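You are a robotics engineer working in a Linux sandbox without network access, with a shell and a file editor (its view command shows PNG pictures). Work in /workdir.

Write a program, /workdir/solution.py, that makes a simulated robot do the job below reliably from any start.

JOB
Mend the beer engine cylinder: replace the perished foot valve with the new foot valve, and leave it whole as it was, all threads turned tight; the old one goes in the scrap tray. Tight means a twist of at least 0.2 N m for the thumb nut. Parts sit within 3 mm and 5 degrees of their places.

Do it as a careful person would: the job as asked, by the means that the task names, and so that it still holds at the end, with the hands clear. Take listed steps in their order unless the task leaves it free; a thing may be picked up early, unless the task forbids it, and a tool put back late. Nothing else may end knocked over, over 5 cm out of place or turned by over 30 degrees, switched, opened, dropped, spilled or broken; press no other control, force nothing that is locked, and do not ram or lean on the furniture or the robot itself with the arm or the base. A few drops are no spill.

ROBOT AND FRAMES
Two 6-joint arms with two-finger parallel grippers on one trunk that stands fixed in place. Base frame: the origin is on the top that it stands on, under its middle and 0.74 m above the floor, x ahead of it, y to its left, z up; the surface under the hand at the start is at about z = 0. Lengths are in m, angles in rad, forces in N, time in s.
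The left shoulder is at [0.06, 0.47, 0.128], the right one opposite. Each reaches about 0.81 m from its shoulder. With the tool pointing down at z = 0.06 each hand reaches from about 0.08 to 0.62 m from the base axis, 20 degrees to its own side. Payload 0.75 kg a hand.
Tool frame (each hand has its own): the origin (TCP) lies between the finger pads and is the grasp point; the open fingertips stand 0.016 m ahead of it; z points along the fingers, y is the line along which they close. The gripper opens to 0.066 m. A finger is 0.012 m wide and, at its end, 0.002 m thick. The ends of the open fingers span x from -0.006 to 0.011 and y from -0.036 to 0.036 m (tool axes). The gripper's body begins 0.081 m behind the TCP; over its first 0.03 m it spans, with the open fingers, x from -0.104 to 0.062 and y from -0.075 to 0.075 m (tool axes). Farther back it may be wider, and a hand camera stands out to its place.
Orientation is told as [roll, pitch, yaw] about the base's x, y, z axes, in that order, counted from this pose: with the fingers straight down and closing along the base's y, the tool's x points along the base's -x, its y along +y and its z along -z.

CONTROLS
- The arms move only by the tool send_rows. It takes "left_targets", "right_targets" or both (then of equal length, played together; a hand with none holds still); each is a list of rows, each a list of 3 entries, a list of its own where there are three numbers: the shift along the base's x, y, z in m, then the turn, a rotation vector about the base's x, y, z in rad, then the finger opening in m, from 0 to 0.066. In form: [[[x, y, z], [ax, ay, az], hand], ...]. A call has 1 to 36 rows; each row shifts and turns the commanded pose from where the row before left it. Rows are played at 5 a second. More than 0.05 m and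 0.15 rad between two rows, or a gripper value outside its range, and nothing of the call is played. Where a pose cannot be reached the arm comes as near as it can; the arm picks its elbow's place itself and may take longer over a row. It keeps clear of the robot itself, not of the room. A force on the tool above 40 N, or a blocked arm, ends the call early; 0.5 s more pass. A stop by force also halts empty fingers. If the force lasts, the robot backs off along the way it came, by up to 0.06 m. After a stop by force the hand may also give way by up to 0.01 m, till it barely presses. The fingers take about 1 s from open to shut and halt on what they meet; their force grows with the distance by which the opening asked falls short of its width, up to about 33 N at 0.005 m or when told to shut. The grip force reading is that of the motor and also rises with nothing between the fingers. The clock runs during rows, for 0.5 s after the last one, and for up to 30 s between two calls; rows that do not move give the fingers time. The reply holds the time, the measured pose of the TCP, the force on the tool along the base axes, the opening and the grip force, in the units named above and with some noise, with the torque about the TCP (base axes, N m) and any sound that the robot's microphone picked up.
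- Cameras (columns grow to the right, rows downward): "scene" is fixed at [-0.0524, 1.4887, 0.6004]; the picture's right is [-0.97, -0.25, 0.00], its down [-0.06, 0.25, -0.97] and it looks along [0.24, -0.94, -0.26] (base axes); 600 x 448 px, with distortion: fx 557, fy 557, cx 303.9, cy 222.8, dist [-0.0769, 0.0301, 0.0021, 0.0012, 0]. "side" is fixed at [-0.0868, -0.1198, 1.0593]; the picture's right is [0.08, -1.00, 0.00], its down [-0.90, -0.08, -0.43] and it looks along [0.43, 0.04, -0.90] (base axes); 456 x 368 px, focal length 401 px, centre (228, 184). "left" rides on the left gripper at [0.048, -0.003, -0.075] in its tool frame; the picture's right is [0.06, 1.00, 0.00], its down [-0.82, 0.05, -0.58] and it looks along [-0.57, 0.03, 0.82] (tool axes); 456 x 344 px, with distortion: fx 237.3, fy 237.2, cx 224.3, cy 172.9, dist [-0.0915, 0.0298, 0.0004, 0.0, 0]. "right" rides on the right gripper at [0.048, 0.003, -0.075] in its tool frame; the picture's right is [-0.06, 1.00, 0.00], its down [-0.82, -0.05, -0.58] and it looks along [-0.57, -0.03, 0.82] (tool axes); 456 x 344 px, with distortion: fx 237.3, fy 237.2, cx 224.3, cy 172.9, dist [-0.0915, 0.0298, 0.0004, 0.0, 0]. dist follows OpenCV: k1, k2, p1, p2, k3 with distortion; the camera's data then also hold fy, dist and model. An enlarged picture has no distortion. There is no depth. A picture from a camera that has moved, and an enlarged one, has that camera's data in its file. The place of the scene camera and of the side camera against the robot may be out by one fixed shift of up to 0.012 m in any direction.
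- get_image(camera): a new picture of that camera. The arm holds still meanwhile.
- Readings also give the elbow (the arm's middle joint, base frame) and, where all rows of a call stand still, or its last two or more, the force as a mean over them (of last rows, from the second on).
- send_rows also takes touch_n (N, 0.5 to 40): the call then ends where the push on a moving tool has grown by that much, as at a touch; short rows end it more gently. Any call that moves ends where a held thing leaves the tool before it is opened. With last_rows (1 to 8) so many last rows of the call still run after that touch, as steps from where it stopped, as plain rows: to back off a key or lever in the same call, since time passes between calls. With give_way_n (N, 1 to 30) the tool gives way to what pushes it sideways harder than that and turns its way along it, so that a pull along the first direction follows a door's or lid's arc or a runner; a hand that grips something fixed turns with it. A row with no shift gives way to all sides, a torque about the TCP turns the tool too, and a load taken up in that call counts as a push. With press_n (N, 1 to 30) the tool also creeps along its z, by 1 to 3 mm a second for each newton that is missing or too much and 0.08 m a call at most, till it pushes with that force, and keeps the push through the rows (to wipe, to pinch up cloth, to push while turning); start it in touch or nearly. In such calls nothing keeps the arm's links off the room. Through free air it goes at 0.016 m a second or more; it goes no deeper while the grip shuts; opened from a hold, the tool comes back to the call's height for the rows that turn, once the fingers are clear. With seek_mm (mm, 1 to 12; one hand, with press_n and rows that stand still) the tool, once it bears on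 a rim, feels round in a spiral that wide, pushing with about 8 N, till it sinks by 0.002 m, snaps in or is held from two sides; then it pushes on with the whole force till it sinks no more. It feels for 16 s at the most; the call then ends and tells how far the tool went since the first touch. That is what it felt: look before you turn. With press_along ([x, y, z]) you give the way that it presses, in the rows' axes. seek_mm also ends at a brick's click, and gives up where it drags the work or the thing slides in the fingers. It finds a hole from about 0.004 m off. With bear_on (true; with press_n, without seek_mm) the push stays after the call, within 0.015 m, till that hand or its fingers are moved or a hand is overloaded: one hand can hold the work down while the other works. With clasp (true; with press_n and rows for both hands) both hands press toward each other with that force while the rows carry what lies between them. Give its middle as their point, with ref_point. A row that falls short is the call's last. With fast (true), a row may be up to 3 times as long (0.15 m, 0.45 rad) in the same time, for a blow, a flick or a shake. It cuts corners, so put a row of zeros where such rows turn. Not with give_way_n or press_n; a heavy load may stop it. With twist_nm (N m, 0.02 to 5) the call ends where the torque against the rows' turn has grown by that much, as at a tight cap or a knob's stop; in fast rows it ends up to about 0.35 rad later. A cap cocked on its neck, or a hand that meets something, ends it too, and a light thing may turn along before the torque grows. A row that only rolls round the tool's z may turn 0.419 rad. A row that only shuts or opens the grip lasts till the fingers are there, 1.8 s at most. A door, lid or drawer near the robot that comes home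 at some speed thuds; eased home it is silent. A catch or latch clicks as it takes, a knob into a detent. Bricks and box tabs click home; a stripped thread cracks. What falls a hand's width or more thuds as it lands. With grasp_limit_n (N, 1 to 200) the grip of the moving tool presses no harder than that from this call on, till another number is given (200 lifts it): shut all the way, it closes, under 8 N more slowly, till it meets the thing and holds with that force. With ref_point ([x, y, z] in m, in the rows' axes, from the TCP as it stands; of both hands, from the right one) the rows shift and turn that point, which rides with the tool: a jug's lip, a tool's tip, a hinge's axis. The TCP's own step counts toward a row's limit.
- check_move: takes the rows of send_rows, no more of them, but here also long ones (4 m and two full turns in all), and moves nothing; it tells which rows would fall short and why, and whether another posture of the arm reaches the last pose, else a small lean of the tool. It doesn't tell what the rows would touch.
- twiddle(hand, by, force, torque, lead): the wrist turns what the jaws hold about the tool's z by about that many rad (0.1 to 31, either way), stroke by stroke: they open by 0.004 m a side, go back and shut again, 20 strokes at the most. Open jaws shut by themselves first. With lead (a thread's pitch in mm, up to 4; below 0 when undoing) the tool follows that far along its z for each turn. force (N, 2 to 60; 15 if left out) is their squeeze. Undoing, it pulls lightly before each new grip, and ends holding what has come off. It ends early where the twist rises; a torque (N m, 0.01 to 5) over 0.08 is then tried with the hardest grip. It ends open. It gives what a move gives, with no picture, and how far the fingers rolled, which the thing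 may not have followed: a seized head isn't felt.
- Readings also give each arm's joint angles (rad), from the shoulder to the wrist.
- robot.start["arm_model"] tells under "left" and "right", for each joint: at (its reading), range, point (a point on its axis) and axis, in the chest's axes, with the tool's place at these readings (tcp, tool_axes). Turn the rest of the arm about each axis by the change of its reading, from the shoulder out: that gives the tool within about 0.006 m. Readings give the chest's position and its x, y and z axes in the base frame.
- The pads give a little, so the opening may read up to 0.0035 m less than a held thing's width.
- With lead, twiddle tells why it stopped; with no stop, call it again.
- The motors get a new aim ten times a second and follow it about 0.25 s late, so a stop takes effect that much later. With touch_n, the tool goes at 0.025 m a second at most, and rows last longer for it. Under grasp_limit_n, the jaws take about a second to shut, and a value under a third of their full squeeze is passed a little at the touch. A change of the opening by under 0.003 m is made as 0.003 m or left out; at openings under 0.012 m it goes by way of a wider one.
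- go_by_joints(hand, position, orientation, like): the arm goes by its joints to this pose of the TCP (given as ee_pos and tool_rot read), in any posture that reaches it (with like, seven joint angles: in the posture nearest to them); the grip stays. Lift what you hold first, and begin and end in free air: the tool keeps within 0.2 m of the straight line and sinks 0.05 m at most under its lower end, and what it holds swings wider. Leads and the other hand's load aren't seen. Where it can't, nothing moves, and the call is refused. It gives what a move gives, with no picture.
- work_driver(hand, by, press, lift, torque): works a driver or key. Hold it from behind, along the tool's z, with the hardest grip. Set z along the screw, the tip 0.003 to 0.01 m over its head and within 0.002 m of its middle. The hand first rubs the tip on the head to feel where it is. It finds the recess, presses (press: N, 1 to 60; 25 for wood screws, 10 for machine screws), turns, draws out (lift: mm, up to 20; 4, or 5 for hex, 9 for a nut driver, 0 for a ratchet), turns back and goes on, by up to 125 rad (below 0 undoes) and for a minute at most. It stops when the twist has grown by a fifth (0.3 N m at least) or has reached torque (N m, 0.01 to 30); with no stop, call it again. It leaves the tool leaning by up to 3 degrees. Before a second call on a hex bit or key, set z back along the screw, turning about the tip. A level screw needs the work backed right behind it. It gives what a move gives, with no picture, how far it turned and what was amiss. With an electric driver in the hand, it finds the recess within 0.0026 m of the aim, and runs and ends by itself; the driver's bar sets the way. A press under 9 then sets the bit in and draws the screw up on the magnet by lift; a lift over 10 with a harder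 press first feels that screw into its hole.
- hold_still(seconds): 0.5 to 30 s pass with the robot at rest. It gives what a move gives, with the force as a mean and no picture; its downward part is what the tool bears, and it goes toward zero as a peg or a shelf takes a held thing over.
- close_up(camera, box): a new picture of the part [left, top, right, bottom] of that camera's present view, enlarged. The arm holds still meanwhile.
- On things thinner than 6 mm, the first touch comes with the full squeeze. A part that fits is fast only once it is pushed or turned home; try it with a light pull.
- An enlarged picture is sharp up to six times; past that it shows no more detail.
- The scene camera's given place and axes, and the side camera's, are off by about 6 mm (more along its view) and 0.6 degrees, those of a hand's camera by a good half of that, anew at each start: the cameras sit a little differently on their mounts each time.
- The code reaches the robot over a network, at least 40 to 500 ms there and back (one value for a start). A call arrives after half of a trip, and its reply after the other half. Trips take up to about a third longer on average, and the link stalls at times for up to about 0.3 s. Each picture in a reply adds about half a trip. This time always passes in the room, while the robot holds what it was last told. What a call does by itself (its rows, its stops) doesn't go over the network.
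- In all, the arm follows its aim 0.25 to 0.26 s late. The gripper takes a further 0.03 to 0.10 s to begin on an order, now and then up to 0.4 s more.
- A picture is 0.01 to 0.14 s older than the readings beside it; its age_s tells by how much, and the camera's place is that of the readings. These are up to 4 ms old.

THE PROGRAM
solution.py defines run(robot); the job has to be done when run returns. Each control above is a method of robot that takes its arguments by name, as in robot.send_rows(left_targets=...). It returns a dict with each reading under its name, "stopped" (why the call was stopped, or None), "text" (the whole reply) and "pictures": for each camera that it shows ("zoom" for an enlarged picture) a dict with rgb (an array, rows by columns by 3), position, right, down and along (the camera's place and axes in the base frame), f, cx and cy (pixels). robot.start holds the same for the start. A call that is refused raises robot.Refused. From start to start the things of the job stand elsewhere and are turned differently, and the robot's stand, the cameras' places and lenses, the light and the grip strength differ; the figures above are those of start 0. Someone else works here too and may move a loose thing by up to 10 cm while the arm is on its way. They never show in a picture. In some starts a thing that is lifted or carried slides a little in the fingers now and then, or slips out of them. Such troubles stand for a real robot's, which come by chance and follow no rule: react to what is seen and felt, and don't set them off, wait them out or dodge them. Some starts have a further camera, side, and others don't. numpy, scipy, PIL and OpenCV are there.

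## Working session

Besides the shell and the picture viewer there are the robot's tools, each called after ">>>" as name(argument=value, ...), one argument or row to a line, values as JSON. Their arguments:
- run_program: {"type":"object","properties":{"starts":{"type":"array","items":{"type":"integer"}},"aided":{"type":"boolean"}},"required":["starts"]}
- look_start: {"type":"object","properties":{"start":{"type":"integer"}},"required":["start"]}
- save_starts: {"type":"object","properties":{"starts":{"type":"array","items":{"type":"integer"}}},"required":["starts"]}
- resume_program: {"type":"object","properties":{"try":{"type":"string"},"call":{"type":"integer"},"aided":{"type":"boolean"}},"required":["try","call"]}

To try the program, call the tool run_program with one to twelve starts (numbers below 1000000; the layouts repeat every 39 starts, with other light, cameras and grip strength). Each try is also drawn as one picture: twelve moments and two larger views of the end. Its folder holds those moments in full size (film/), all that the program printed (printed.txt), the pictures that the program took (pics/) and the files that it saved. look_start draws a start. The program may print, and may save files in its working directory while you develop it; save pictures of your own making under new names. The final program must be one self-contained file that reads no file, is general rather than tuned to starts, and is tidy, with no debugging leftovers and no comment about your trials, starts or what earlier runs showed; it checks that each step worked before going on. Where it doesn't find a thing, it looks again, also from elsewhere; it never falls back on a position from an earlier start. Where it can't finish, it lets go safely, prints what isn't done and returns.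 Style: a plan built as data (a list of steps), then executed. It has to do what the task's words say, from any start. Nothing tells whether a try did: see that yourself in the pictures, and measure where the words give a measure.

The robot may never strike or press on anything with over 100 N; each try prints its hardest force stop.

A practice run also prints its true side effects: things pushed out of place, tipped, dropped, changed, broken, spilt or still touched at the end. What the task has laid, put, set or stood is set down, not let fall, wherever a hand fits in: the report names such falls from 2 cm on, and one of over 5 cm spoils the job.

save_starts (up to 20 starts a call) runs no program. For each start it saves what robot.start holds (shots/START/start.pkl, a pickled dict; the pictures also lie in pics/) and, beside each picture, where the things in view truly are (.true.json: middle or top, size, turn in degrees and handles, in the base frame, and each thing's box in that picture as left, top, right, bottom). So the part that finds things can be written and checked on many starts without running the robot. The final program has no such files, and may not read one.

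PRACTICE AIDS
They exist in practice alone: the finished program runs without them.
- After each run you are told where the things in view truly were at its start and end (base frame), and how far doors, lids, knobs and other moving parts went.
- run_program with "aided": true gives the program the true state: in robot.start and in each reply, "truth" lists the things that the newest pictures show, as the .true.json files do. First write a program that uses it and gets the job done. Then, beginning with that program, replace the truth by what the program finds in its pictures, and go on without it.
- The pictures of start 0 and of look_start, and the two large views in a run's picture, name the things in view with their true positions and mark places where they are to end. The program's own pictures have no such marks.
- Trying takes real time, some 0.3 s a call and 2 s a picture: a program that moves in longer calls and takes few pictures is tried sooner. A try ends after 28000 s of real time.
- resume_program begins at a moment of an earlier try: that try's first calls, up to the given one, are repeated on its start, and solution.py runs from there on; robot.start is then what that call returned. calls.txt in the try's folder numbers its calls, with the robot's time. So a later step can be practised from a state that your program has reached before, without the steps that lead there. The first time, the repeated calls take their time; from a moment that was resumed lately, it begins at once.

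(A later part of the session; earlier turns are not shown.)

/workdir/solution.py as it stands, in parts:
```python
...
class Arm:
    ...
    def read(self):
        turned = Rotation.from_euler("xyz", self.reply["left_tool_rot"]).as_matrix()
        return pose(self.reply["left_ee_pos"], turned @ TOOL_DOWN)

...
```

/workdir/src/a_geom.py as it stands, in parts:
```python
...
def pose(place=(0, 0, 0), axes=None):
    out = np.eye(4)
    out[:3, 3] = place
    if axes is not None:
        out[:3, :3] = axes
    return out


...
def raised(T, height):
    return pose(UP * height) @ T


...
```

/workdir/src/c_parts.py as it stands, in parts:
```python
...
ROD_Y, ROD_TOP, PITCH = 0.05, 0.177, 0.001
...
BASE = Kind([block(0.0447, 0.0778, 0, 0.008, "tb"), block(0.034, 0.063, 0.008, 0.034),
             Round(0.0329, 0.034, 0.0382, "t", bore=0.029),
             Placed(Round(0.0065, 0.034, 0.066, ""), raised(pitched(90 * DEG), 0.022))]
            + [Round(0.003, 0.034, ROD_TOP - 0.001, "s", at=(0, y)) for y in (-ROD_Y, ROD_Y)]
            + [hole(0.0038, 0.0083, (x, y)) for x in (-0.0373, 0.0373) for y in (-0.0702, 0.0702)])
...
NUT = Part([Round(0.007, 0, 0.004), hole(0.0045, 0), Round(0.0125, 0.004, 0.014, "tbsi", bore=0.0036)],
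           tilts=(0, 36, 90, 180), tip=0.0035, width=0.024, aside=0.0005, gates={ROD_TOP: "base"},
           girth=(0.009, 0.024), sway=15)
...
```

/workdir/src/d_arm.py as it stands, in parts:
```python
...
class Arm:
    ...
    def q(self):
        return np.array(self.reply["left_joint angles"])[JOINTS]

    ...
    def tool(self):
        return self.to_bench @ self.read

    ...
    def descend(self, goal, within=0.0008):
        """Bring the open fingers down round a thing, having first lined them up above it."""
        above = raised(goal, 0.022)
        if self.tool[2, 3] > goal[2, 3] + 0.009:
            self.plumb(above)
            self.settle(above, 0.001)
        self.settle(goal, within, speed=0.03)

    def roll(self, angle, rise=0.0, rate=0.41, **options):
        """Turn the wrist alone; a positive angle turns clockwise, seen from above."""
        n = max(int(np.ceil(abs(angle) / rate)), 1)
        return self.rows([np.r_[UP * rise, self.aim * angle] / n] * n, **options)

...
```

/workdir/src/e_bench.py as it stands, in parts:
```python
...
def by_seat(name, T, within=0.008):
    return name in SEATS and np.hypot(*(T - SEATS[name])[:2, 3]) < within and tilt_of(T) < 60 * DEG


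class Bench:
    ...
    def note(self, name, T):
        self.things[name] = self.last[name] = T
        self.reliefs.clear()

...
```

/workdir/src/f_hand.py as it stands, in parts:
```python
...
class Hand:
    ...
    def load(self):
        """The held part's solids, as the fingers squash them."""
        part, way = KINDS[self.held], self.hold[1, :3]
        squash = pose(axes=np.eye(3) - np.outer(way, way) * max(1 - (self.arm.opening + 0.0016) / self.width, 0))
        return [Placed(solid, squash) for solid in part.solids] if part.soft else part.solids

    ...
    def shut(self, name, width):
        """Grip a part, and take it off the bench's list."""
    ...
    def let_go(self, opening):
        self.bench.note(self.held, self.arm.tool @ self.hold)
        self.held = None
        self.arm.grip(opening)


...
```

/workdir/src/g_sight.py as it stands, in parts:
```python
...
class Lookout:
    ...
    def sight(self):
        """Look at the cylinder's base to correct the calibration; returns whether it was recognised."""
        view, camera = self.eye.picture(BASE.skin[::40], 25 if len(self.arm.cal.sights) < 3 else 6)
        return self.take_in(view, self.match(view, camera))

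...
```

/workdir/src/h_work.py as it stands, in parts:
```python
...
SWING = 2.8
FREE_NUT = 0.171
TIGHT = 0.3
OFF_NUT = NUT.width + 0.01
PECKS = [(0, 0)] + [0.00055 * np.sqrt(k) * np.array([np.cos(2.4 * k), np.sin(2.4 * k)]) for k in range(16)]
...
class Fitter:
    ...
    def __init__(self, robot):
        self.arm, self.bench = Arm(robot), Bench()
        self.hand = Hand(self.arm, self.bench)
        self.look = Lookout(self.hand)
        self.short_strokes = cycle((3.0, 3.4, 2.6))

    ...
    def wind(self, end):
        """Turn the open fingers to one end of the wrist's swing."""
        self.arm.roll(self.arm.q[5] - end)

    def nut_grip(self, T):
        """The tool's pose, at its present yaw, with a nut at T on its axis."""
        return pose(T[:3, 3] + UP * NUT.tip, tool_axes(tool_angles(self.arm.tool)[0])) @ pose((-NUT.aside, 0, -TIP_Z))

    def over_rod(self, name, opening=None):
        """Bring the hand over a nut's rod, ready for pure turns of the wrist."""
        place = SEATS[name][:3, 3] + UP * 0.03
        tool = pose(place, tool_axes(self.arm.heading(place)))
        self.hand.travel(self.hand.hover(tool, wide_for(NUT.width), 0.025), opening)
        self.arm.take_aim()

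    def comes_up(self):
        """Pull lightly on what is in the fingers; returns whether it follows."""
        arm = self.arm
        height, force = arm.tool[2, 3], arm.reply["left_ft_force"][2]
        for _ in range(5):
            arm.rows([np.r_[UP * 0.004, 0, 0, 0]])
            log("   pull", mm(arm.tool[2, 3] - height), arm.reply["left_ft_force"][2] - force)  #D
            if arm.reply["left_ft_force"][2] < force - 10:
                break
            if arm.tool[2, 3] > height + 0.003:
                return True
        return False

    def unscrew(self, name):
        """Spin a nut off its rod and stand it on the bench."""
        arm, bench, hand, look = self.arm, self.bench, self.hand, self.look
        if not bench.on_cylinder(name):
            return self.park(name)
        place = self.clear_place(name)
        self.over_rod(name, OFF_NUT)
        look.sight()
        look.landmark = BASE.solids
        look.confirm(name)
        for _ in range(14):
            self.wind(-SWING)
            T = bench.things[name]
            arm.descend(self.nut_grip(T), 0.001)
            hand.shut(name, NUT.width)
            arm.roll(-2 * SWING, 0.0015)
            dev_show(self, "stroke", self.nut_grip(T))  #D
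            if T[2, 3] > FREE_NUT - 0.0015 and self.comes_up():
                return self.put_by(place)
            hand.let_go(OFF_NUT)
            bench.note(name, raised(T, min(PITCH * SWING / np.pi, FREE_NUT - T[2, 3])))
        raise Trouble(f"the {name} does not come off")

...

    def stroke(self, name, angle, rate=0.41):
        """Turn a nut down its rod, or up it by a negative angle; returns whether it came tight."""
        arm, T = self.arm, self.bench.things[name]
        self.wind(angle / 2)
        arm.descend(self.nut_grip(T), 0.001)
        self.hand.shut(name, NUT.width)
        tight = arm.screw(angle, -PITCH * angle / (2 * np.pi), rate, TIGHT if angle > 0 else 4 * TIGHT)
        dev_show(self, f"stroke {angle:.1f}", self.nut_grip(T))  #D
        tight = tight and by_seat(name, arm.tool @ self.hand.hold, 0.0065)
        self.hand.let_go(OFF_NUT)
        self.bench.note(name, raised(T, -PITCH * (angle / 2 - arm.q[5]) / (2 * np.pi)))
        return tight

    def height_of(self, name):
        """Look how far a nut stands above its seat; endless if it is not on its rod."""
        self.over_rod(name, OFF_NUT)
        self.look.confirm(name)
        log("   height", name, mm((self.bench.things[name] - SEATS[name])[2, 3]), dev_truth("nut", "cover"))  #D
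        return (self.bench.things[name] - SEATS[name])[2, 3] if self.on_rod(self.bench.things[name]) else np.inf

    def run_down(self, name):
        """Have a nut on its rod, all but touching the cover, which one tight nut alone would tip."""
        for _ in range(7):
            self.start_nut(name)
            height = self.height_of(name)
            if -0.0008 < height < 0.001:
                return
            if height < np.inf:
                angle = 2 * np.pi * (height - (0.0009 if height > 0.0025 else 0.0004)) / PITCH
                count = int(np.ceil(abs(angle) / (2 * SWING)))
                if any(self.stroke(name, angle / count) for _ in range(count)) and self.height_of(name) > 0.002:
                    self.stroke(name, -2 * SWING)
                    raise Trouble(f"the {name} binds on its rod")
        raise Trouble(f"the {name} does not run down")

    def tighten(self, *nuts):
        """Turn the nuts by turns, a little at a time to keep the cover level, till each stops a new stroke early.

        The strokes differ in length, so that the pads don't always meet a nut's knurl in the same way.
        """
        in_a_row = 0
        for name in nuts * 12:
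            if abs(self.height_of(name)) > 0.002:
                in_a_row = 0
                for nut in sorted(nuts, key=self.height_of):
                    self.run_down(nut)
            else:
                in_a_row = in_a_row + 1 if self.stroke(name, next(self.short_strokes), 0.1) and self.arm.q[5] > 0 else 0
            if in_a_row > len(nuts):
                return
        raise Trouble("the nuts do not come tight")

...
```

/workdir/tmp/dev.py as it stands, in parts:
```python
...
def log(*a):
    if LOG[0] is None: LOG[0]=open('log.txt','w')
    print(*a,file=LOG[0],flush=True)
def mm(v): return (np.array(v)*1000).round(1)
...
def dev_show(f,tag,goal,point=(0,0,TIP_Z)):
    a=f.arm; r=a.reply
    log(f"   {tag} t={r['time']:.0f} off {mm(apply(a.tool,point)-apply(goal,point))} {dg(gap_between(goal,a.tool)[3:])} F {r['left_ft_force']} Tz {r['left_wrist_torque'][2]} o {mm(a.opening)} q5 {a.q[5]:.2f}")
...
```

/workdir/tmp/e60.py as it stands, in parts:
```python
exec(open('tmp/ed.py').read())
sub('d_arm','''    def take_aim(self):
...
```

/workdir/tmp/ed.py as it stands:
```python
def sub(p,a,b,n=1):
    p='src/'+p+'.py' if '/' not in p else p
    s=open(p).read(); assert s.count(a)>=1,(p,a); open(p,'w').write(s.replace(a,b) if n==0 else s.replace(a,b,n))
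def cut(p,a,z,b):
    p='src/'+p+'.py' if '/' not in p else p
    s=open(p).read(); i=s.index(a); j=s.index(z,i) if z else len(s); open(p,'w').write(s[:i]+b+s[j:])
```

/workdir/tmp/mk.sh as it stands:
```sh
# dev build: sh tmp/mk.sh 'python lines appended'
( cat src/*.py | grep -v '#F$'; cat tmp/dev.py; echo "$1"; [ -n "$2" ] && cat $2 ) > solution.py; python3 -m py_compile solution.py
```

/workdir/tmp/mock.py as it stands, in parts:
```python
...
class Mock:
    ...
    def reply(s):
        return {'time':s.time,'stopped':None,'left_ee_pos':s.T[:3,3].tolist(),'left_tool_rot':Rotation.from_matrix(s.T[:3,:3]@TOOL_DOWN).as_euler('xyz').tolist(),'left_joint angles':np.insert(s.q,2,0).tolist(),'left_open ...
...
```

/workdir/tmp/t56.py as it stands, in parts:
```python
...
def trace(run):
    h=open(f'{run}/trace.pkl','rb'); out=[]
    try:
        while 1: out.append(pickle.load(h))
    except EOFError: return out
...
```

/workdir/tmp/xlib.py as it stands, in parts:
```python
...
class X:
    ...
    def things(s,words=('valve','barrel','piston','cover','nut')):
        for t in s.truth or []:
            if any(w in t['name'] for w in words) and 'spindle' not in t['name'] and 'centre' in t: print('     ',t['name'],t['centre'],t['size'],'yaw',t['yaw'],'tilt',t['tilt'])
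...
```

```bash
cd /workdir && python3 - <<'E'
import pickle,numpy as np
L=[]
with open('runs/077_start455/trace.pkl','rb') as h:
    while True:
        try: L.append(pickle.load(h))
        except EOFError: break
for i,(n,k,a,r,st) in enumerate(L):
    if 'twist_nm' in a and 'many' in st:
        p=L[i-1][3]
        print(n,round(a['twist_nm'],2),p['left_wrist_torque'],p['left_ft_force'],p['left_opening'],'->',round(p['left_joint angles'][-1]-r['left_joint angles'][-1],2),r['left_wrist_torque'][2],((np.array(r['left_ee_pos'])-p['left_ee_pos'])*1000).round(1),(r['stopped'] or '')[11:50])
print(L[-5][3].keys())
E
```

```text
976 0.25 [0.03, 0.04, 0.05] [-0.4, 2.8, 0.3] 0.0245 -> 0.46 -0.2 [-1.4 -0.4 -0.1] row 7 (left hand): the torque grew by t
993 0.22 [-0.16, -0.07, 0.08] [-0.8, 0.9, -1.0] 0.0245 -> 0.47 -0.22 [-1.7  0.  -0.2] row 7 (left hand): the torque grew by t
1008 0.33 [0.03, -0.01, -0.03] [2.0, -4.6, -0.2] 0.0241 -> 0.33 -0.15 [ 0.3  0.1 -0.2] row 5 (left hand): the torque grew by t
1021 0.3 [0.07, 0.03, 0.0] [1.9, -1.6, 2.2] 0.0243 -> 0.52 -0.13 [-0.2  0.  -0.2] row 8 (left hand): the torque grew by t
1035 0.2 [0.02, 0.07, 0.1] [-1.0, 1.1, 4.6] 0.0243 -> 0.07 -0.27 [-0.2 -0.1  0. ] row 3 (left hand): the torque grew by t
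1052 0.34 [-0.03, 0.03, -0.04] [-0.3, 0.1, 2.1] 0.0235 -> 0.27 -0.15 [-0.9 -0.3  0.1] row 4 (left hand): the torque grew by t
1067 0.22 [-0.01, 0.04, 0.08] [-0.1, 0.4, 4.9] 0.0241 -> 0.04 -0.2 [0. 0. 0.] row 3 (left hand): the torque grew by t
1083 0.26 [0.09, 0.1, 0.04] [0.0, 1.2, 5.5] 0.024 -> 0.04 -0.16 [ 0.  -0.3 -0.1] row 3 (left hand): the torque grew by t
1100 0.37 [0.07, 0.08, -0.07] [-0.9, -0.6, -0.1] 0.0243 -> 0.45 -0.18 [0.3 0.2 0. ] row 6 (left hand): the torque grew by t
1114 0.16 [-0.1, -0.08, 0.14] [-1.3, -0.3, 3.7] 0.0236 -> 0.02 -0.01 [-1.5 -1.3  0. ] row 2 (left hand): the torque grew by t
1128 0.27 [-0.01, -0.01, 0.03] [0.8, -2.6, 3.1] 0.0233 -> 0.04 -0.11 [-1.7 -1.6  0. ] row 3 (left hand): the torque grew by t
1148 0.31 [0.08, 0.05, -0.01] [0.0, 0.6, -0.2] 0.0243 -> 0.58 -0.19 [-1.5  0.3  0. ] row 8 (left hand): the torque grew by t
1163 0.25 [-0.03, -0.01, 0.05] [-3.8, 2.6, 0.2] 0.0231 -> 0.03 -0.01 [-1.4 -1.1  0. ] row 3 (left hand): the torque grew by t
1179 0.23 [-0.06, -0.06, 0.07] [1.7, -0.4, 1.2] 0.0228 -> 0.02 -0.13 [-1.1 -1.2  0.1] row 2 (left hand): the torque grew by t
1194 0.17 [-0.14, -0.02, 0.13] [1.5, -1.8, 0.1] 0.0235 -> 0.03 -0.06 [-0.5 -0.4  0. ] row 2 (left hand): the torque grew by t
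1208 0.33 [0.06, 0.01, -0.03] [0.3, -0.1, 6.1] 0.0228 -> 0.03 -0.13 [-0.3 -0.6 -0.1] row 3 (left hand): the torque grew by t
1221 0.28 [-0.13, -0.15, 0.02] [0.1, 1.7, -0.4] 0.0228 -> 0.06 -0.21 [-0.3 -0.4  0. ] row 3 (left hand): the torque grew by t
1238 0.24 [0.01, 0.05, 0.06] [-2.1, 1.9, 0.5] 0.0228 -> 0.05 -0.37 [0.4 0.4 0. ] row 3 (left hand): the torque grew by t
1252 0.3 [0.03, 0.05, 0.0] [1.0, 0.6, 4.1] 0.0228 -> 0.09 -0.2 [-0.8 -1.3 -0.1] row 3 (left hand): the torque grew by t
1272 0.31 [0.03, 0.09, -0.01] [-0.9, 1.6, -0.3] 0.023 -> 0.12 -0.11 [0.2 0.  0. ] row 3 (left hand): the torque grew by t
1285 0.35 [0.02, -0.07, -0.05] [3.4, -2.5, 0.0] 0.0231 -> 0.18 -0.39 [-0.3 -0.3  0. ] row 4 (left hand): the torque grew by t
1299 0.54 [0.0, 0.12, -0.24] [2.4, 0.0, 2.9] 0.0233 -> 1.76 -0.03 [-16.9   8.6  -2. ] row 18 (left hand): the held thing left
1313 0.37 [-0.01, -0.13, -0.07] [0.4, 0.2, 6.1] 0.0231 -> 0.19 -0.14 [-0.9 -1.  -0.2] row 4 (left hand): the torque grew by t
1330 0.26 [0.05, -0.09, 0.04] [2.8, -2.3, 0.8] 0.0241 -> 0.31 -0.34 [0.3 0.1 0. ] row 5 (left hand): the torque grew by t
dict_keys(['stopped', 'time', 'left_ee_pos', 'left_tool_rot', 'left_ft_force', 'left_wrist_torque', 'left_opening', 'left_grasp_force', 'left_joint angles', 'left_elbow', "left joints allow a turn about the tool's z of"])
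```

```bash
cd /workdir && grep -n "PITCH\|ROD_TOP\|SEATS =\|nut\"" src/c_parts.py src/e_bench.py | head; sed -n '/^SEATS/,/^$/p' src/c_parts.py; grep -h "STEP \(2\|3\|4\|14\|15\|16\|17\) " runs/073_start45[5689]/log.txt runs/076_start472/log.txt | cut -c1-70; python3 - <<'E'
import json,glob
f=sorted(glob.glob('shots/0/pics/*.true.json')+glob.glob('shots/0/*.true.json'))
d=json.load(open(f[0])); d=d if isinstance(d,list) else d.get('things',d)
print([t for t in d if 'nut' in t['name']][:1])
E
ls; cat NOTES* 2>/dev/null | head -40
```

```text
src/c_parts.py:4:ROD_Y, ROD_TOP, PITCH = 0.05, 0.177, 0.001
src/c_parts.py:150:            + [Round(0.003, 0.034, ROD_TOP - 0.001, "s", at=(0, y)) for y in (-ROD_Y, ROD_Y)]
src/c_parts.py:176:           tilts=(0, 36, 90, 180), tip=0.0035, width=0.024, aside=0.0005, gates={ROD_TOP: "base"},
src/c_parts.py:181:    "piston": PISTON, "cover": COVER, "left nut": NUT, "right nut": NUT,
src/c_parts.py:194:SEATS = {
src/c_parts.py:197:    "left nut": standing(0, ROD_Y, 0.165), "right nut": standing(0, -ROD_Y, 0.165),
src/c_parts.py:200:OUTSIDE = ["barrel", "piston", "cover", "left nut", "right nut"]
SEATS = {
    "old valve": standing(0, 0, 0.018), "new valve": standing(0, 0, 0.018), "cage": standing(0, 0, 0.034),
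    "barrel": standing(0, 0, 0.04), "piston": standing(0, 0, 0.06), "cover": standing(0, 0, 0.149),
    "left nut": standing(0, ROD_Y, 0.165), "right nut": standing(0, -ROD_Y, 0.165),
}
UNDER = {"cage": "new valve", "barrel": "cage", "piston": "barrel", "cover": "piston"}
OUTSIDE = ["barrel", "piston", "cover", "left nut", "right nut"]
CYLINDER = Kind(BASE.solids + [Placed(solid, SEATS[name]) for name in OUTSIDE for solid in KINDS[name].solids], BRASS,
                skin([Round(0.011, 0.175, 0.179, at=(0, y)) for y in (-ROD_Y, 0, ROD_Y)], 0.003),
                patch=0.011, yaws=range(-90, 90, 10))

STEP 2 take off the left nut t=59 call 30 cpu 19
STEP 3 take off the right nut t=161 call 85 cpu 22
STEP 4 take off the cover t=274 call 149 cpu 24
STEP 14 run the left nut down t=702 call 499 cpu 46
STEP 15 run the right nut down t=949 call 647 cpu 82
STEP 16 tighten the nuts t=1108 call 740 cpu 110
STEP 17 make sure that the cylinder is whole t=1568 call 1050 cpu 121
STEP 2 take off the left nut t=58 call 37 cpu 25
STEP 3 take off the right nut t=164 call 105 cpu 28
STEP 4 take off the cover t=273 call 174 cpu 32
STEP 14 run the left nut down t=650 call 526 cpu 53
STEP 15 run the right nut down t=758 call 600 cpu 56
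STEP 16 tighten the nuts t=864 call 678 cpu 59
STEP 17 make sure that the cylinder is whole t=1071 call 817 cpu 63
STEP 2 take off the left nut t=61 call 37 cpu 26
STEP 3 take off the right nut t=160 call 96 cpu 28
STEP 4 take off the cover t=277 call 169 cpu 31
STEP 14 run the left nut down t=672 call 527 cpu 52
STEP 15 run the right nut down t=793 call 602 cpu 55
STEP 16 tighten the nuts t=926 call 699 cpu 59
STEP 17 make sure that the cylinder is whole t=1134 call 845 cpu 63
STEP 2 take off the left nut t=63 call 33 cpu 21
STEP 3 take off the right nut t=162 call 93 cpu 25
STEP 4 take off the cover t=264 call 157 cpu 27
STEP 14 run the left nut down t=618 call 489 cpu 49
STEP 15 run the right nut down t=731 call 566 cpu 54
STEP 16 tighten the nuts t=834 call 637 cpu 57
STEP 17 make sure that the cylinder is whole t=1034 call 775 cpu 62
STEP 2 take off the left nut t=64 call 37 cpu 29
STEP 3 take off the right nut t=170 call 106 cpu 32
STEP 4 take off the cover t=279 call 173 cpu 35
STEP 14 run the left nut down t=659 call 510 cpu 61
STEP 15 run the right nut down t=762 call 578 cpu 64
STEP 16 tighten the nuts t=888 call 663 cpu 68
STEP 17 make sure that the cylinder is whole t=1066 call 782 cpu 74
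[{'name': 'thumb nut', 'centre': [0.304, 0.211, 0.172], 'size': [0.026, 0.026, 0.014], 'yaw': -94.0, 'tilt': 0, 'foot_top_z': [0.165, 0.179], 'box': [120, 80, 150, 109]}]
__pycache__
old
pics
runs
shots
solution.py
src
start0
tmp
```

```bash
cd /workdir && cat > tmp/x9.py <<'E'
def nut_yaw(name):
    N=sorted([t for t in DEV['truth'] if t['name']=='thumb nut'],key=lambda t:-t['centre'][1])
    C=[t for t in DEV['truth'] if t['name']=='top cover']
    if len(N)<2: return 'x'
    n=N[name=="right nut"]
    return f"{n['yaw']:.0f}"
def state():
    return [(t['name'][-5:],t['yaw'],t['tilt'],t['foot_top_z']) for t in sorted(DEV['truth'],key=lambda t:-t['centre'][1]) if t['name'] in('thumb nut','top cover')]
def curve(f,name,step,n,start=0.0):
    a=f.arm
    f.height_of(name); T=f.bench.things[name]
    f.wind(start+step*n/2); a.descend(f.nut_grip(T),0.001); f.hand.shut(name,NUT.width)
    p0=a.tool[:2,3]; out=[f'{a.reply["left_wrist_torque"][2]}/{nut_yaw(name)}']
    for k in range(n):
        try: a.roll(step,-PITCH*step/6.28,0.1)
        except Trouble as t: out.append('T'); break
        out.append(f'{a.reply["left_wrist_torque"][2]}/{nut_yaw(name)}')
        if np.hypot(*(a.tool[:2,3]-p0))>0.005: out.append('drift'); break
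    print(name,step,*out); 
    f.hand.let_go(OFF_NUT); f.bench.note(name,T); print('    ',state())
def initial(f):
    f.over_rod("left nut",OFF_NUT); f.look.sight(); f.look.landmark=BASE.solids
    curve(f,"left nut",0.1,8); curve(f,"right nut",0.1,8)
    curve(f,"left nut",-0.1,20); curve(f,"right nut",0.1,12); curve(f,"left nut",0.1,30)
    curve(f,"left nut",-0.5,10); curve(f,"right nut",0.1,12); curve(f,"right nut",-0.1,20); curve(f,"right nut",0.1,30)
    return True
def after(f):
    for k in range(3):
        curve(f,"right nut",0.1,16,0.2*k); curve(f,"left nut",0.1,16,0.2*k)
    curve(f,"right nut",-0.1,20); curve(f,"right nut",-0.4,14); curve(f,"left nut",0.1,12); curve(f,"left nut",-0.1,20); curve(f,"left nut",0.1,30)
    return True
HOOKS[2]=initial; HOOKS[17]=after
E
sh tmp/mk.sh 'RESUME=("073_start455",2); LAST=18' tmp/x9.py
```

```text
(no output)
```

>>> resume_program(
  try="073_start455",
  call=30,
  aided=true,
)

```text
start 455: the program crashed; ended at 82 s after 20 calls; force stops 0; side effects: none; picture: runs/078_start455/film.png
truly, at the start (base frame, m): foot valve middle [0.197, 0.189, 0.017], turned -139.0 degrees; valve cage middle [0.311, 0.172, 0.047], turned -96.0 degrees; steel barrel middle [0.311, 0.172, 0.097], turned -96.0 degrees; piston middle [0.311, 0.172, 0.136], turned -96.0 degrees; top cover middle [0.311, 0.172, 0.165], turned -96.0 degrees; thumb nut middle [0.316, 0.222, 0.172], turned -96.0 degrees; thumb nut middle [0.305, 0.123, 0.172], turned -96.0 degrees; scrap tray top [0.435, 0.222, 0.004], turned -170.0 degrees; tasting glass middle [0.269, -0.633, 0.035], turned 84.0 degrees; tasting glass middle [0.356, -0.643, 0.035], turned 84.0 degrees; tasting glass middle [0.181, -0.623, 0.035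], turned 84.0 degrees; leaflet middle [0.57, -0.38, 0.133], turned -96.0 degrees; valve spindle middle [0.341, -0.234, 0.043], turned 84.0 degrees; scrap tray middle [0.435, 0.222, 0.013], turned -170.0 degrees; coil spring middle [0.283, -0.227, 0.037], turned 84.0 degrees; red miniature middle [0.346, -0.727, 0.053], turned -96.0 degrees
truly, at the end (base frame, m): foot valve middle [0.197, 0.189, 0.017], turned -139.0 degrees; valve cage middle [0.311, 0.172, 0.047], turned -96.0 degrees; steel barrel middle [0.311, 0.172, 0.097], turned -96.0 degrees; piston middle [0.311, 0.172, 0.136], turned -96.0 degrees; top cover middle [0.311, 0.172, 0.165], turned -96.0 degrees; thumb nut middle [0.316, 0.222, 0.172], turned -129.0 degrees; thumb nut middle [0.305, 0.123, 0.172], turned -96.0 degrees; scrap tray top [0.435, 0.222, 0.004], turned -170.0 degrees; scrap tray middle [0.435, 0.222, 0.013], turned -170.0 degrees; leaflet middle [0.623, 0.13, 0.133], turned -96.0 degrees; tasting glass middle [0.269, -0.633, 0.035], turned 84.0 degrees; tasting glass middle [0.356, -0.643, 0.035], turned 84.0 degrees; tasting glass middle [0.181, -0.623, 0.035], turned 84.0 degrees; leaflet middle [0.57, -0.38, 0.133], turned -96.0 degrees; valve spindle middle [0.341, -0.234, 0.043], turned 84.0 degrees; coil spring middle [0.283, -0.227, 0.037], turned 84.0 degrees
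left nut 0.1 -0.04/-96 0.1/-96 0.11/-99 0.21/-105 0.27/-110 0.29/-115 0.32/-119 0.38/-125 0.43/-129
Traceback (most recent call last):
  File "solution.py", line 2224, in run
    if dev_step(fitter, number, purpose): return  #D
       ~~~~~~~~^^^^^^^^^^^^^^^^^^^^^^^^^
  File "solution.py", line 2303, in dev_step
    if number in HOOKS: return HOOKS[number](f)
                               ~~~~~~~~~~~~~^^^
  File "solution.py", line 2329, in initial
    curve(f,"left nut",0.1,8); curve(f,"right nut",0.1,8)
    ~~~~~^^^^^^^^^^^^^^^^^^^^
  File "solution.py", line 2326, in curve
    f.hand.let_go(OFF_NUT); f.bench.note(name,T); print('    ',state())
                                                               ~~~~~^^
  File "solution.py", line 2314, in state
    return [(t['name'][-5:],t['yaw'],t['tilt'],t['foot_top_z']) for t in sorted(DEV['truth'],key=lambda t:-t['centre'][1]) if t['name'] in('thumb nut','top cover')]
                                                                         ~~~~~~^^^^^^^^^^^^^^^^^^^^^^^^^^^^^^^^^^^^^^^^^^^
  File "solution.py", line 2314, in <lambda>
    return [(t['name'][-5:],t['yaw'],t['tilt'],t['foot_top_z']) for t in sorted(DEV['truth'],key=lambda t:-t['centre'][1]) if t['name'] in('thumb nut','top cover')]
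                                                                                                           ~^^^^^^^^^^
KeyError: 'centre'
```

```bash
cd /workdir && python3 - <<'E'
s=open('tmp/x9.py').read()
s=s.replace("""for t in sorted(DEV['truth'],key=lambda t:-t['centre'][1]) if t['name'] in('thumb nut','top cover')]""","""for t in sorted([t for t in DEV['truth'] if t['name'] in('thumb nut','top cover')],key=lambda t:-t['centre'][1])]""")
open('tmp/x9.py','w').write(s)
E
sh tmp/mk.sh 'RESUME=("073_start455",2); LAST=18' tmp/x9.py; grep -c "def screw" solution.py
```

```text
1
```

>>> resume_program(
  try="073_start455",
  call=30,
  aided=true,
)

```text
start 455: the program ran to its end; ended at 341 s after 253 calls; force stops 0; side effects: none; picture: runs/079_start455/film.png
truly, at the start (base frame, m): foot valve middle [0.197, 0.189, 0.017], turned -139.0 degrees; valve cage middle [0.311, 0.172, 0.047], turned -96.0 degrees; steel barrel middle [0.311, 0.172, 0.097], turned -96.0 degrees; piston middle [0.311, 0.172, 0.136], turned -96.0 degrees; top cover middle [0.311, 0.172, 0.165], turned -96.0 degrees; thumb nut middle [0.316, 0.222, 0.172], turned -96.0 degrees; thumb nut middle [0.305, 0.123, 0.172], turned -96.0 degrees; scrap tray top [0.435, 0.222, 0.004], turned -170.0 degrees; tasting glass middle [0.269, -0.633, 0.035], turned 84.0 degrees; tasting glass middle [0.356, -0.643, 0.035], turned 84.0 degrees; tasting glass middle [0.181, -0.623, 0.035], turned 84.0 degrees; leaflet middle [0.57, -0.38, 0.133], turned -96.0 degrees; valve spindle middle [0.341, -0.234, 0.043], turned 84.0 degrees; scrap tray middle [0.435, 0.222, 0.013], turned -170.0 degrees; coil spring middle [0.283, -0.227, 0.037], turned 84.0 degrees;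 red miniature middle [0.346, -0.727, 0.053], turned -96.0 degrees
truly, at the end (base frame, m): foot valve middle [0.197, 0.189, 0.017], turned -139.0 degrees; valve cage middle [0.311, 0.172, 0.047], turned -96.0 degrees; steel barrel middle [0.311, 0.172, 0.098], turned -96.0 degrees; piston middle [0.311, 0.172, 0.136], turned -96.0 degrees; top cover middle [0.311, 0.172, 0.165], turned -96.0 degrees; thumb nut middle [0.316, 0.222, 0.173], turned 172.0 degrees; thumb nut middle [0.305, 0.123, 0.172], turned 162.0 degrees; scrap tray top [0.435, 0.222, 0.004], turned -170.0 degrees; scrap tray middle [0.435, 0.222, 0.013], turned -170.0 degrees; leaflet middle [0.623, 0.13, 0.133], turned -96.0 degrees; sealing ring middle [0.29, -0.169, 0.033], turned 84.0 degrees; tasting glass middle [0.269, -0.633, 0.035], turned 84.0 degrees; measure badge middle [0.347, -0.178, 0.022], turned -96.0 degrees; tasting glass middle [0.356, -0.643, 0.035], turned 84.0 degrees; tasting glass middle [0.181, -0.623, 0.035], turned 84.0 degrees; leaflet middle [0.57, -0.38, 0.133], turned -96.0 degrees
 0.25/-132
     [('b nut', -133.0, 0, [0.165, 0.179]), ('cover', -96.0, 0, [0.149, 0.181]), ('b nut', -96.0, 0, [0.165, 0.179])]
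right nut 0.1 -0.02/-96 0.29/-101 0.34/-107 0.37/-113 0.46/-118 0.47/-123 0.49/-128 0.56/-134 0.64/-138
     [('b nut', -133.0, 0, [0.165, 0.179]), ('cover', -96.0, 0, [0.149, 0.181]), ('b nut', -139.0, 0, [0.165, 0.179])]
left nut -0.1 0.04/-133 -0.43/-132 -0.39/-132 -0.29/-132 -0.15/-131 -0.09/-131 -0.16/-131 -0.54/-131 -0.45/-125 -0.42/-119 -0.4/-113 -0.31/-107 -0.24/-101 -0.27/-96 -0.16/-90 -0.17/-84 -0.19/-78 -0.13/-73 -0.16/-67 -0.12/-61 -0.08/-55
     [('b nut', -55.0, 0, [0.165, 0.179]), ('cover', -96.0, 0, [0.149, 0.181]), ('b nut', -139.0, 0, [0.165, 0.179])]
right nut 0.1 -0.06/-139 0.13/-139 0.32/-140 0.39/-144 0.46/-149 0.55/-153 0.52/-156 0.45/-156 0.15/-157 0.2/-157 0.18/-157 drift
     [('b nut', -55.0, 0, [0.165, 0.179]), ('cover', -96.0, 0, [0.149, 0.181]), ('b nut', -157.0, 0, [0.165, 0.179])]
left nut 0.1 0.1/-55 0.24/-60 0.23/-66 0.3/-71 0.29/-77 0.36/-83 0.37/-88 0.36/-94 0.37/-99 0.31/-99 0.26/-99 0.1/-99 0.1/-99 0.31/-99 0.44/-101 0.46/-106 0.48/-110 0.46/-110 0.33/-111 0.31/-111 drift
     [('b nut', -111.0, 0, [0.165, 0.179]), ('cover', -96.0, 0, [0.149, 0.181]), ('b nut', -157.0, 0, [0.165, 0.179])]
left nut -0.5 0.08/-111 -0.28/-91 -0.17/-62 -0.16/-33 -0.11/-4 -0.09/24 -0.07/53 -0.05/82 -0.08/111 -0.08/139 -0.05/168
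     [('b nut', 168.0, 0, [0.166, 0.18]), ('cover', -96.0, 0, [0.149, 0.182]), ('b nut', -157.0, 0, [0.165, 0.179])]
right nut 0.1 -0.03/-157 0.1/-162 0.15/-167 0.22/-173 0.3/-179 0.34/176 0.33/173 0.23/172 0.03/173 0.06/174 0.27/173 0.41/169 0.48/165
     [('b nut', 169.0, 0, [0.166, 0.18]), ('cover', -96.0, 1, [0.149, 0.182]), ('b nut', 165.0, 0, [0.165, 0.179])]
right nut -0.1 -0.01/165 -0.27/170 -0.28/176 -0.28/-179 -0.2/-173 -0.16/-167 -0.13/-161 -0.11/-156 -0.07/-150 -0.07/-144 -0.07/-138 -0.09/-132 -0.07/-127 -0.09/-121 -0.09/-115 -0.06/-110 -0.09/-104 -0.07/-98 -0.07/-92 -0.05/-87 -0.06/-81
     [('b nut', 170.0, 0, [0.166, 0.18]), ('cover', -96.0, 0, [0.149, 0.181]), ('b nut', -81.0, 0, [0.165, 0.179])]
right nut 0.1 0.04/-81 0.07/-86 0.08/-92 0.06/-98 0.05/-103 0.06/-109 0.07/-115 0.09/-120 0.08/-126 0.05/-132 0.07/-138 0.09/-143 0.13/-149 0.18/-154 0.16/-160 0.16/-165 0.26/-170 0.27/-174 0.35/-180 0.34/176 0.43/171 0.41/167 0.41/165 0.38/163 0.21/162 0.02/162 drift
     [('b nut', 172.0, 0, [0.166, 0.18]), ('cover', -96.0, 1, [0.149, 0.182]), ('b nut', 162.0, 0, [0.165, 0.179])]
```

```bash
cd /workdir && cp old/src_075/*.py src/ && cat > tmp/e61.py <<'E'
exec(open('tmp/ed.py').read())
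sub('h_work','TIGHT = 0.3\n','TIGHT, FIRM = 0.3, 0.42\n')
sub('h_work','self.short_strokes = cycle((3.0, 3.4, 2.6))','self.windings = cycle((1.5, 1.7, 1.3))')
sub('h_work','''    def comes_up(self):
''','''    def shut_on_nut(self, name, winding):
        """Grip a nut on its rod, with the wrist wound to this angle; returns the nut's pose."""
        T = self.bench.things[name]
        self.wind(winding)
        self.arm.descend(self.nut_grip(T), 0.001)
        self.hand.shut(name, NUT.width)
        return T

    def comes_up(self):
''')
sub('h_work','''            self.wind(-SWING)
            T = bench.things[name]
            arm.descend(self.nut_grip(T), 0.001)
            hand.shut(name, NUT.width)
''','''            T = self.shut_on_nut(name, -SWING)
''')
cut('h_work','    def stroke(self','    def height_of','''    def stroke(self, name, angle):
        """Turn a nut down its rod, or up it by a negative angle; returns whether it came tight."""
        arm, T = self.arm, self.shut_on_nut(name, angle / 2)
        tight = arm.roll(angle, -LEAD * angle, twist_nm=TIGHT if angle > 0 else 4 * TIGHT)
        dev_show(self, f"stroke {angle:.1f}", self.nut_grip(T))  #D
        tight = tight and by_seat(name, arm.tool @ self.hand.hold, 0.0065)
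        self.hand.let_go(OFF_NUT)
        self.bench.note(name, raised(T, LEAD * (arm.q[5] - angle / 2)))
        return tight

    def nip(self, name):
        """Turn a nut on by small steps, till it is firm or the pads walk off it; returns the greatest twist felt.

        The wrist starts at changing angles, so that the pads don't always meet the knurl in the same way.
        """
        winding = next(self.windings)
        arm, T = self.arm, self.shut_on_nut(name, winding)
        start, twists = arm.tool, []
        for _ in range(20):
            arm.roll(0.15, -LEAD * 0.15)
            twists.append(arm.reply["left_wrist_torque"][2])
            if twists[-1] > FIRM or np.hypot(*(arm.tool - start)[:2, 3]) > 0.004:
                break
        log("   nip", name, *twists, "drift", mm(np.hypot(*(arm.tool - start)[:2, 3])), "F", arm.reply["left_ft_force"])  #D
        self.hand.let_go(OFF_NUT)
        self.bench.note(name, raised(T, LEAD * (arm.q[5] - winding)))
        return max(twists)

''')
sub('h_work','angle = 2 * np.pi * (height - (0.0009 if height > 0.0025 else 0.0004)) / PITCH','angle = (height - (0.0009 if height > 0.0025 else 0.0004)) / LEAD')
sub('h_work','FREE_NUT = 0.171\n','LEAD = PITCH / (2 * np.pi)\nFREE_NUT = 0.171\n')
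sub('h_work','min(PITCH * SWING / np.pi,','min(LEAD * 2 * SWING,')
cut('h_work','''        """Turn the nuts by turns''','        in_a_row = 0\n','''        """Turn the nuts by turns, a little at a time to keep the cover level, till each has been tight twice running."""
''')
sub('h_work','in_a_row + 1 if self.stroke(name, next(self.short_strokes), 0.1) and self.arm.q[5] > 0 else 0','in_a_row + 1 if self.nip(name) > TIGHT else 0')
sub('h_work','if in_a_row > len(nuts):','if in_a_row == 2 * len(nuts):')
sub('d_arm','def roll(self, angle, rise=0.0, rate=0.41, **options):','def roll(self, angle, rise=0.0, **options):')
sub('d_arm','abs(angle) / rate','abs(angle) / 0.41')
E
python3 tmp/e61.py && grep -n "\.roll(" src/*.py | cut -c1-140 && cat > tmp/x10.py <<'E'
exec(open('/workdir/tmp/x9.py').read().split('def initial')[0])
def check(f):
    curve(f,"right nut",0.05,10); curve(f,"left nut",0.05,10)
    return True
def extreme(f):
    f.over_rod("left nut",OFF_NUT); f.look.sight(); f.look.landmark=BASE.solids
    f.height_of("left nut"); f.stroke("left nut",-5.6); f.stroke("left nut",-5.6)
    for name,n in (("right nut",3),("left nut",9),("right nut",1)):
        for k in range(n):
            f.height_of(name); print(name,f.nip(name),[x[1:3] for x in state()])
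    return True
HOOKS[2]=extreme; HOOKS[17]=check
E
sh tmp/mk.sh 'RESUME=("073_start455",2); LAST=18' tmp/x10.py
```

```text
src/h_work.py:348:        self.arm.roll(self.arm.q[5] - end)
src/h_work.py:394:            arm.roll(-2 * SWING, 0.0015)
src/h_work.py:412:            arm.roll(2 * SWING, -PITCH, twist_nm=TIGHT)
src/h_work.py:421:        tight = arm.roll(angle, -LEAD * angle, twist_nm=TIGHT if angle > 0 else 4 * TIGHT)
src/h_work.py:437:            arm.roll(0.15, -LEAD * 0.15)
```

>>> resume_program(
  try="073_start455",
  call=30,
  aided=true,
)

```text
start 455: the program ran to its end; ended at 412 s after 295 calls; force stops 0; side effects: none; picture: runs/080_start455/film.png
truly, at the start (base frame, m): foot valve middle [0.197, 0.189, 0.017], turned -139.0 degrees; valve cage middle [0.311, 0.172, 0.047], turned -96.0 degrees; steel barrel middle [0.311, 0.172, 0.097], turned -96.0 degrees; piston middle [0.311, 0.172, 0.136], turned -96.0 degrees; top cover middle [0.311, 0.172, 0.165], turned -96.0 degrees; thumb nut middle [0.316, 0.222, 0.172], turned -96.0 degrees; thumb nut middle [0.305, 0.123, 0.172], turned -96.0 degrees; scrap tray top [0.435, 0.222, 0.004], turned -170.0 degrees; tasting glass middle [0.269, -0.633, 0.035], turned 84.0 degrees; tasting glass middle [0.356, -0.643, 0.035], turned 84.0 degrees; tasting glass middle [0.181, -0.623, 0.035], turned 84.0 degrees; leaflet middle [0.57, -0.38, 0.133], turned -96.0 degrees; valve spindle middle [0.341, -0.234, 0.043], turned 84.0 degrees; scrap tray middle [0.435, 0.222, 0.013], turned -170.0 degrees; coil spring middle [0.283, -0.227, 0.037], turned 84.0 degrees; red miniature middle [0.346, -0.727, 0.053], turned -96.0 degrees
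truly, at the end (base frame, m): foot valve middle [0.197, 0.189, 0.017], turned -139.0 degrees; valve cage middle [0.311, 0.173, 0.047], turned -97.0 degrees; steel barrel middle [0.311, 0.172, 0.098], turned -97.0 degrees; piston middle [0.311, 0.171, 0.136], turned -97.0 degrees; top cover middle [0.311, 0.172, 0.165], turned -97.0 degrees; thumb nut middle [0.316, 0.222, 0.173], turned 134.0 degrees; thumb nut middle [0.305, 0.123, 0.172], turned 59.0 degrees; scrap tray top [0.435, 0.222, 0.004], turned -170.0 degrees; scrap tray middle [0.435, 0.222, 0.013], turned -170.0 degrees; leaflet middle [0.623, 0.13, 0.133], turned -96.0 degrees; sealing ring middle [0.29, -0.169, 0.033], turned 84.0 degrees; tasting glass middle [0.269, -0.633, 0.035], turned 84.0 degrees; measure badge middle [0.347, -0.178, 0.022], turned -96.0 degrees; tasting glass middle [0.356, -0.643, 0.035], turned 84.0 degrees; tasting glass middle [0.181, -0.623, 0.035], turned 84.0 degrees; leaflet middle [0.57, -0.38, 0.133], turned -96.0 degrees
right nut 0.35 [(-171.0, 0), (-96.0, 1), (113.0, 0)]
right nut 0.55 [(-170.0, 0), (-96.0, 1), (58.0, 0)]
right nut 0.47 [(-170.0, 0), (-96.0, 1), (57.0, 0)]
left nut 0.27 [(33.0, 0), (-97.0, 1), (58.0, 1)]
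left nut 0.41 [(-136.0, 0), (-97.0, 1), (59.0, 1)]
left nut 0.43 [(-171.0, 0), (-97.0, 1), (59.0, 1)]
left nut 0.43 [(176.0, 0), (-97.0, 1), (59.0, 0)]
left nut 0.43 [(165.0, 0), (-97.0, 1), (59.0, 0)]
left nut 0.47 [(146.0, 0), (-97.0, 1), (59.0, 0)]
left nut 0.43 [(143.0, 0), (-97.0, 1), (59.0, 0)]
left nut 0.44 [(140.0, 0), (-97.0, 1), (59.0, 0)]
left nut 0.5 [(134.0, 0), (-97.0, 1), (59.0, 0)]
right nut 0.44 [(134.0, 0), (-97.0, 1), (59.0, 0)]
```

```bash
cd /workdir && grep -E "nip|SOUND" runs/080_start455/log.txt | cut -c1-170; sh tmp/mk.sh 'RESUME=("073_start455",16); LAST=18' tmp/x10.py
```

```text
   nip right nut 0.03 0.09 0.08 0.09 0.09 0.08 0.03 0.06 0.08 0.02 0.04 0.07 0.08 0.1 0.13 0.15 0.14 0.2 0.3 0.35 drift 2.1 F [-1.0, 0.4, -0.2]
   nip right nut 0.33 0.18 0.15 0.23 0.18 0.29 0.55 drift 0.8 F [0.1, -2.9, 1.9]
   nip right nut 0.35 0.21 0.04 0.36 0.47 drift 1.9 F [1.9, -1.8, 1.6]
   nip left nut 0.16 0.11 0.16 0.12 0.17 0.2 0.16 0.16 0.15 0.27 0.24 0.21 0.2 0.21 0.21 0.25 0.25 0.25 0.25 0.24 drift 2.0 F [3.7, -1.0, 0.3]
   nip left nut 0.25 0.3 0.22 0.27 0.27 0.31 0.3 0.29 0.33 0.27 0.33 0.34 0.29 0.35 0.36 0.29 0.4 0.34 0.4 0.41 drift 0.5 F [2.0, 0.6, -4.4]
   nip left nut 0.15 0.3 0.37 0.42 0.38 0.43 drift 0.8 F [-4.4, 2.6, -0.5]
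   nip left nut 0.14 0.32 0.4 0.43 drift 1.2 F [-0.7, -0.5, 0.8]
   nip left nut 0.38 0.43 drift 1.4 F [-4.4, 2.7, 0.9]
   nip left nut 0.23 0.1 0.21 0.41 0.41 0.47 drift 0.4 F [0.6, -1.5, 1.2]
   nip left nut 0.22 0.43 drift 0.5 F [2.1, -4.2, 0.6]
   nip left nut 0.18 -0.02 0.17 0.44 drift 1.6 F [-1.8, -1.0, 4.6]
   nip left nut 0.35 0.5 drift 0.6 F [-1.5, 0.0, -0.5]
   nip right nut 0.44 drift 0.6 F [0.3, -1.9, 5.9]
```

>>> resume_program(
  try="073_start455",
  call=740,
  aided=true,
)

```text
start 455: the program crashed; ended at 1481 s after 332 calls; force stops 0; side effects: cylinder nut is still touched; picture: runs/081_start455/film.png
truly, at the start (base frame, m): foot valve middle [0.197, 0.189, 0.017], turned -139.0 degrees; valve cage middle [0.311, 0.172, 0.047], turned -96.0 degrees; steel barrel middle [0.311, 0.172, 0.097], turned -96.0 degrees; piston middle [0.311, 0.172, 0.136], turned -96.0 degrees; top cover middle [0.311, 0.172, 0.165], turned -96.0 degrees; thumb nut middle [0.316, 0.222, 0.172], turned -96.0 degrees; thumb nut middle [0.305, 0.123, 0.172], turned -96.0 degrees; scrap tray top [0.435, 0.222, 0.004], turned -170.0 degrees; tasting glass middle [0.269, -0.633, 0.035], turned 84.0 degrees; tasting glass middle [0.356, -0.643, 0.035], turned 84.0 degrees; tasting glass middle [0.181, -0.623, 0.035], turned 84.0 degrees; leaflet middle [0.57, -0.38, 0.133], turned -96.0 degrees; valve spindle middle [0.341, -0.234, 0.043], turned 84.0 degrees; scrap tray middle [0.435, 0.222, 0.013], turned -170.0 degrees; coil spring middle [0.283, -0.227, 0.037], turned 84.0 degrees; red miniature middle [0.346, -0.727, 0.053], turned -96.0 degrees
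truly, at the end (base frame, m): steel barrel middle [0.31, 0.173, 0.098], turned -96.0 degrees; piston middle [0.31, 0.174, 0.136], turned -96.0 degrees; top cover middle [0.311, 0.173, 0.165], turned -97.0 degrees; thumb nut middle [0.316, 0.222, 0.172], turned -117.0 degrees; thumb nut middle [0.305, 0.123, 0.172], turned 30.0 degrees; perished foot valve middle [0.435, 0.221, 0.021], turned -67.0 degrees; scrap tray top [0.435, 0.222, 0.004], turned -170.0 degrees; scrap tray middle [0.435, 0.222, 0.013], turned -170.0 degrees; leaflet middle [0.623, 0.13, 0.133], turned -96.0 degrees; sealing ring middle [0.29, -0.169, 0.033], turned 84.0 degrees; measure badge middle [0.347, -0.178, 0.022], turned -96.0 degrees; tasting glass middle [0.269, -0.633, 0.035], turned 84.0 degrees; tasting glass middle [0.356, -0.643, 0.035], turned 84.0 degrees; tasting glass middle [0.181, -0.623, 0.035], turned 84.0 degrees; leaflet middle [0.57, -0.38, 0.133], turned -96.0 degrees; valve spindle middle [0.341, -0.234, 0.043], turned 84.0 degrees
Traceback (most recent call last):
  File "solution.py", line 2237, in run
    if dev_step(fitter, number, purpose): return  #D
       ~~~~~~~~^^^^^^^^^^^^^^^^^^^^^^^^^
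  File "solution.py", line 2316, in dev_step
    if number in HOOKS: return HOOKS[number](f)
                               ~~~~~~~~~~~~~^^^
  File "solution.py", line 2322, in check
    curve(f,"right nut",0.05,10); curve(f,"left nut",0.05,10)
    ~~~~~^^^^^^^^^^^^^^^^^^^^^^^
  File "<string>", line 15, in curve
TypeError: Arm.roll() takes from 2 to 3 positional arguments but 4 were given
```

```bash
cd /workdir && grep -E "nip|SOUND" runs/081_start455/log.txt | cut -c1-170; sh tmp/mk.sh 'RESUME=("073_start459",16); LAST=18' tmp/x10.py
```

```text
   nip right nut 0.01 0.05 0.03 0.06 0.06 0.03 0.06 0.03 0.04 0.03 0.1 0.02 0.05 0.09 0.03 0.08 0.06 0.06 0.09 0.05 drift 0.4 F [2.0, -4.7, -0.8]
   nip left nut 0.08 0.03 0.07 0.06 0.07 0.05 0.06 0.07 0.05 0.09 0.06 0.07 0.06 0.08 0.04 0.07 0.08 0.05 0.09 0.06 drift 1.7 F [2.8, -2.6, 0.2]
   nip right nut 0.09 0.09 0.03 0.04 0.05 0.06 0.05 0.1 0.04 0.08 0.07 0.07 0.07 0.05 0.05 0.08 0.08 0.04 0.05 0.07 drift 0.8 F [1.8, -1.7, -1.1]
   nip left nut 0.08 0.07 0.03 0.08 0.05 0.04 0.08 0.07 0.04 0.06 0.05 0.09 0.07 0.04 0.07 0.08 0.07 0.06 0.05 0.09 drift 1.3 F [-2.0, 0.7, -4.1]
   nip right nut 0.07 0.07 0.04 0.1 0.03 0.06 0.08 0.07 0.06 0.08 0.06 0.06 0.05 0.09 0.08 0.03 0.01 0.03 0.09 0.05 drift 0.6 F [-2.1, 4.9, 0.2]
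   nip left nut 0.07 0.04 0.06 0.05 0.03 0.05 0.08 0.06 0.06 0.04 0.07 0.06 0.05 0.06 0.11 0.14 0.17 0.25 0.29 0.32 drift 1.1 F [-2.1, 1.3, 1.1]
   nip right nut 0.12 0.1 0.11 0.12 0.11 0.13 0.15 0.13 0.15 0.11 0.13 0.14 0.15 0.14 0.15 0.14 0.19 0.16 0.17 0.14 drift 0.4 F [-0.2, 0.9, 0.0]
   nip left nut 0.24 0.4 0.46 drift 2.7 F [-1.4, -1.7, -0.1]
   nip right nut 0.12 0.14 0.14 0.13 0.12 0.14 0.14 0.16 0.21 0.18 0.24 0.23 0.28 0.27 0.28 0.3 0.29 0.36 0.37 0.37 drift 1.0 F [0.8, -2.5, -0.3]
   nip left nut 0.5 drift 0.6 F [-3.7, 2.3, 4.8]
   nip right nut 0.16 0.22 0.39 0.41 0.48 drift 0.2 F [0.4, -2.3, 0.1]
```

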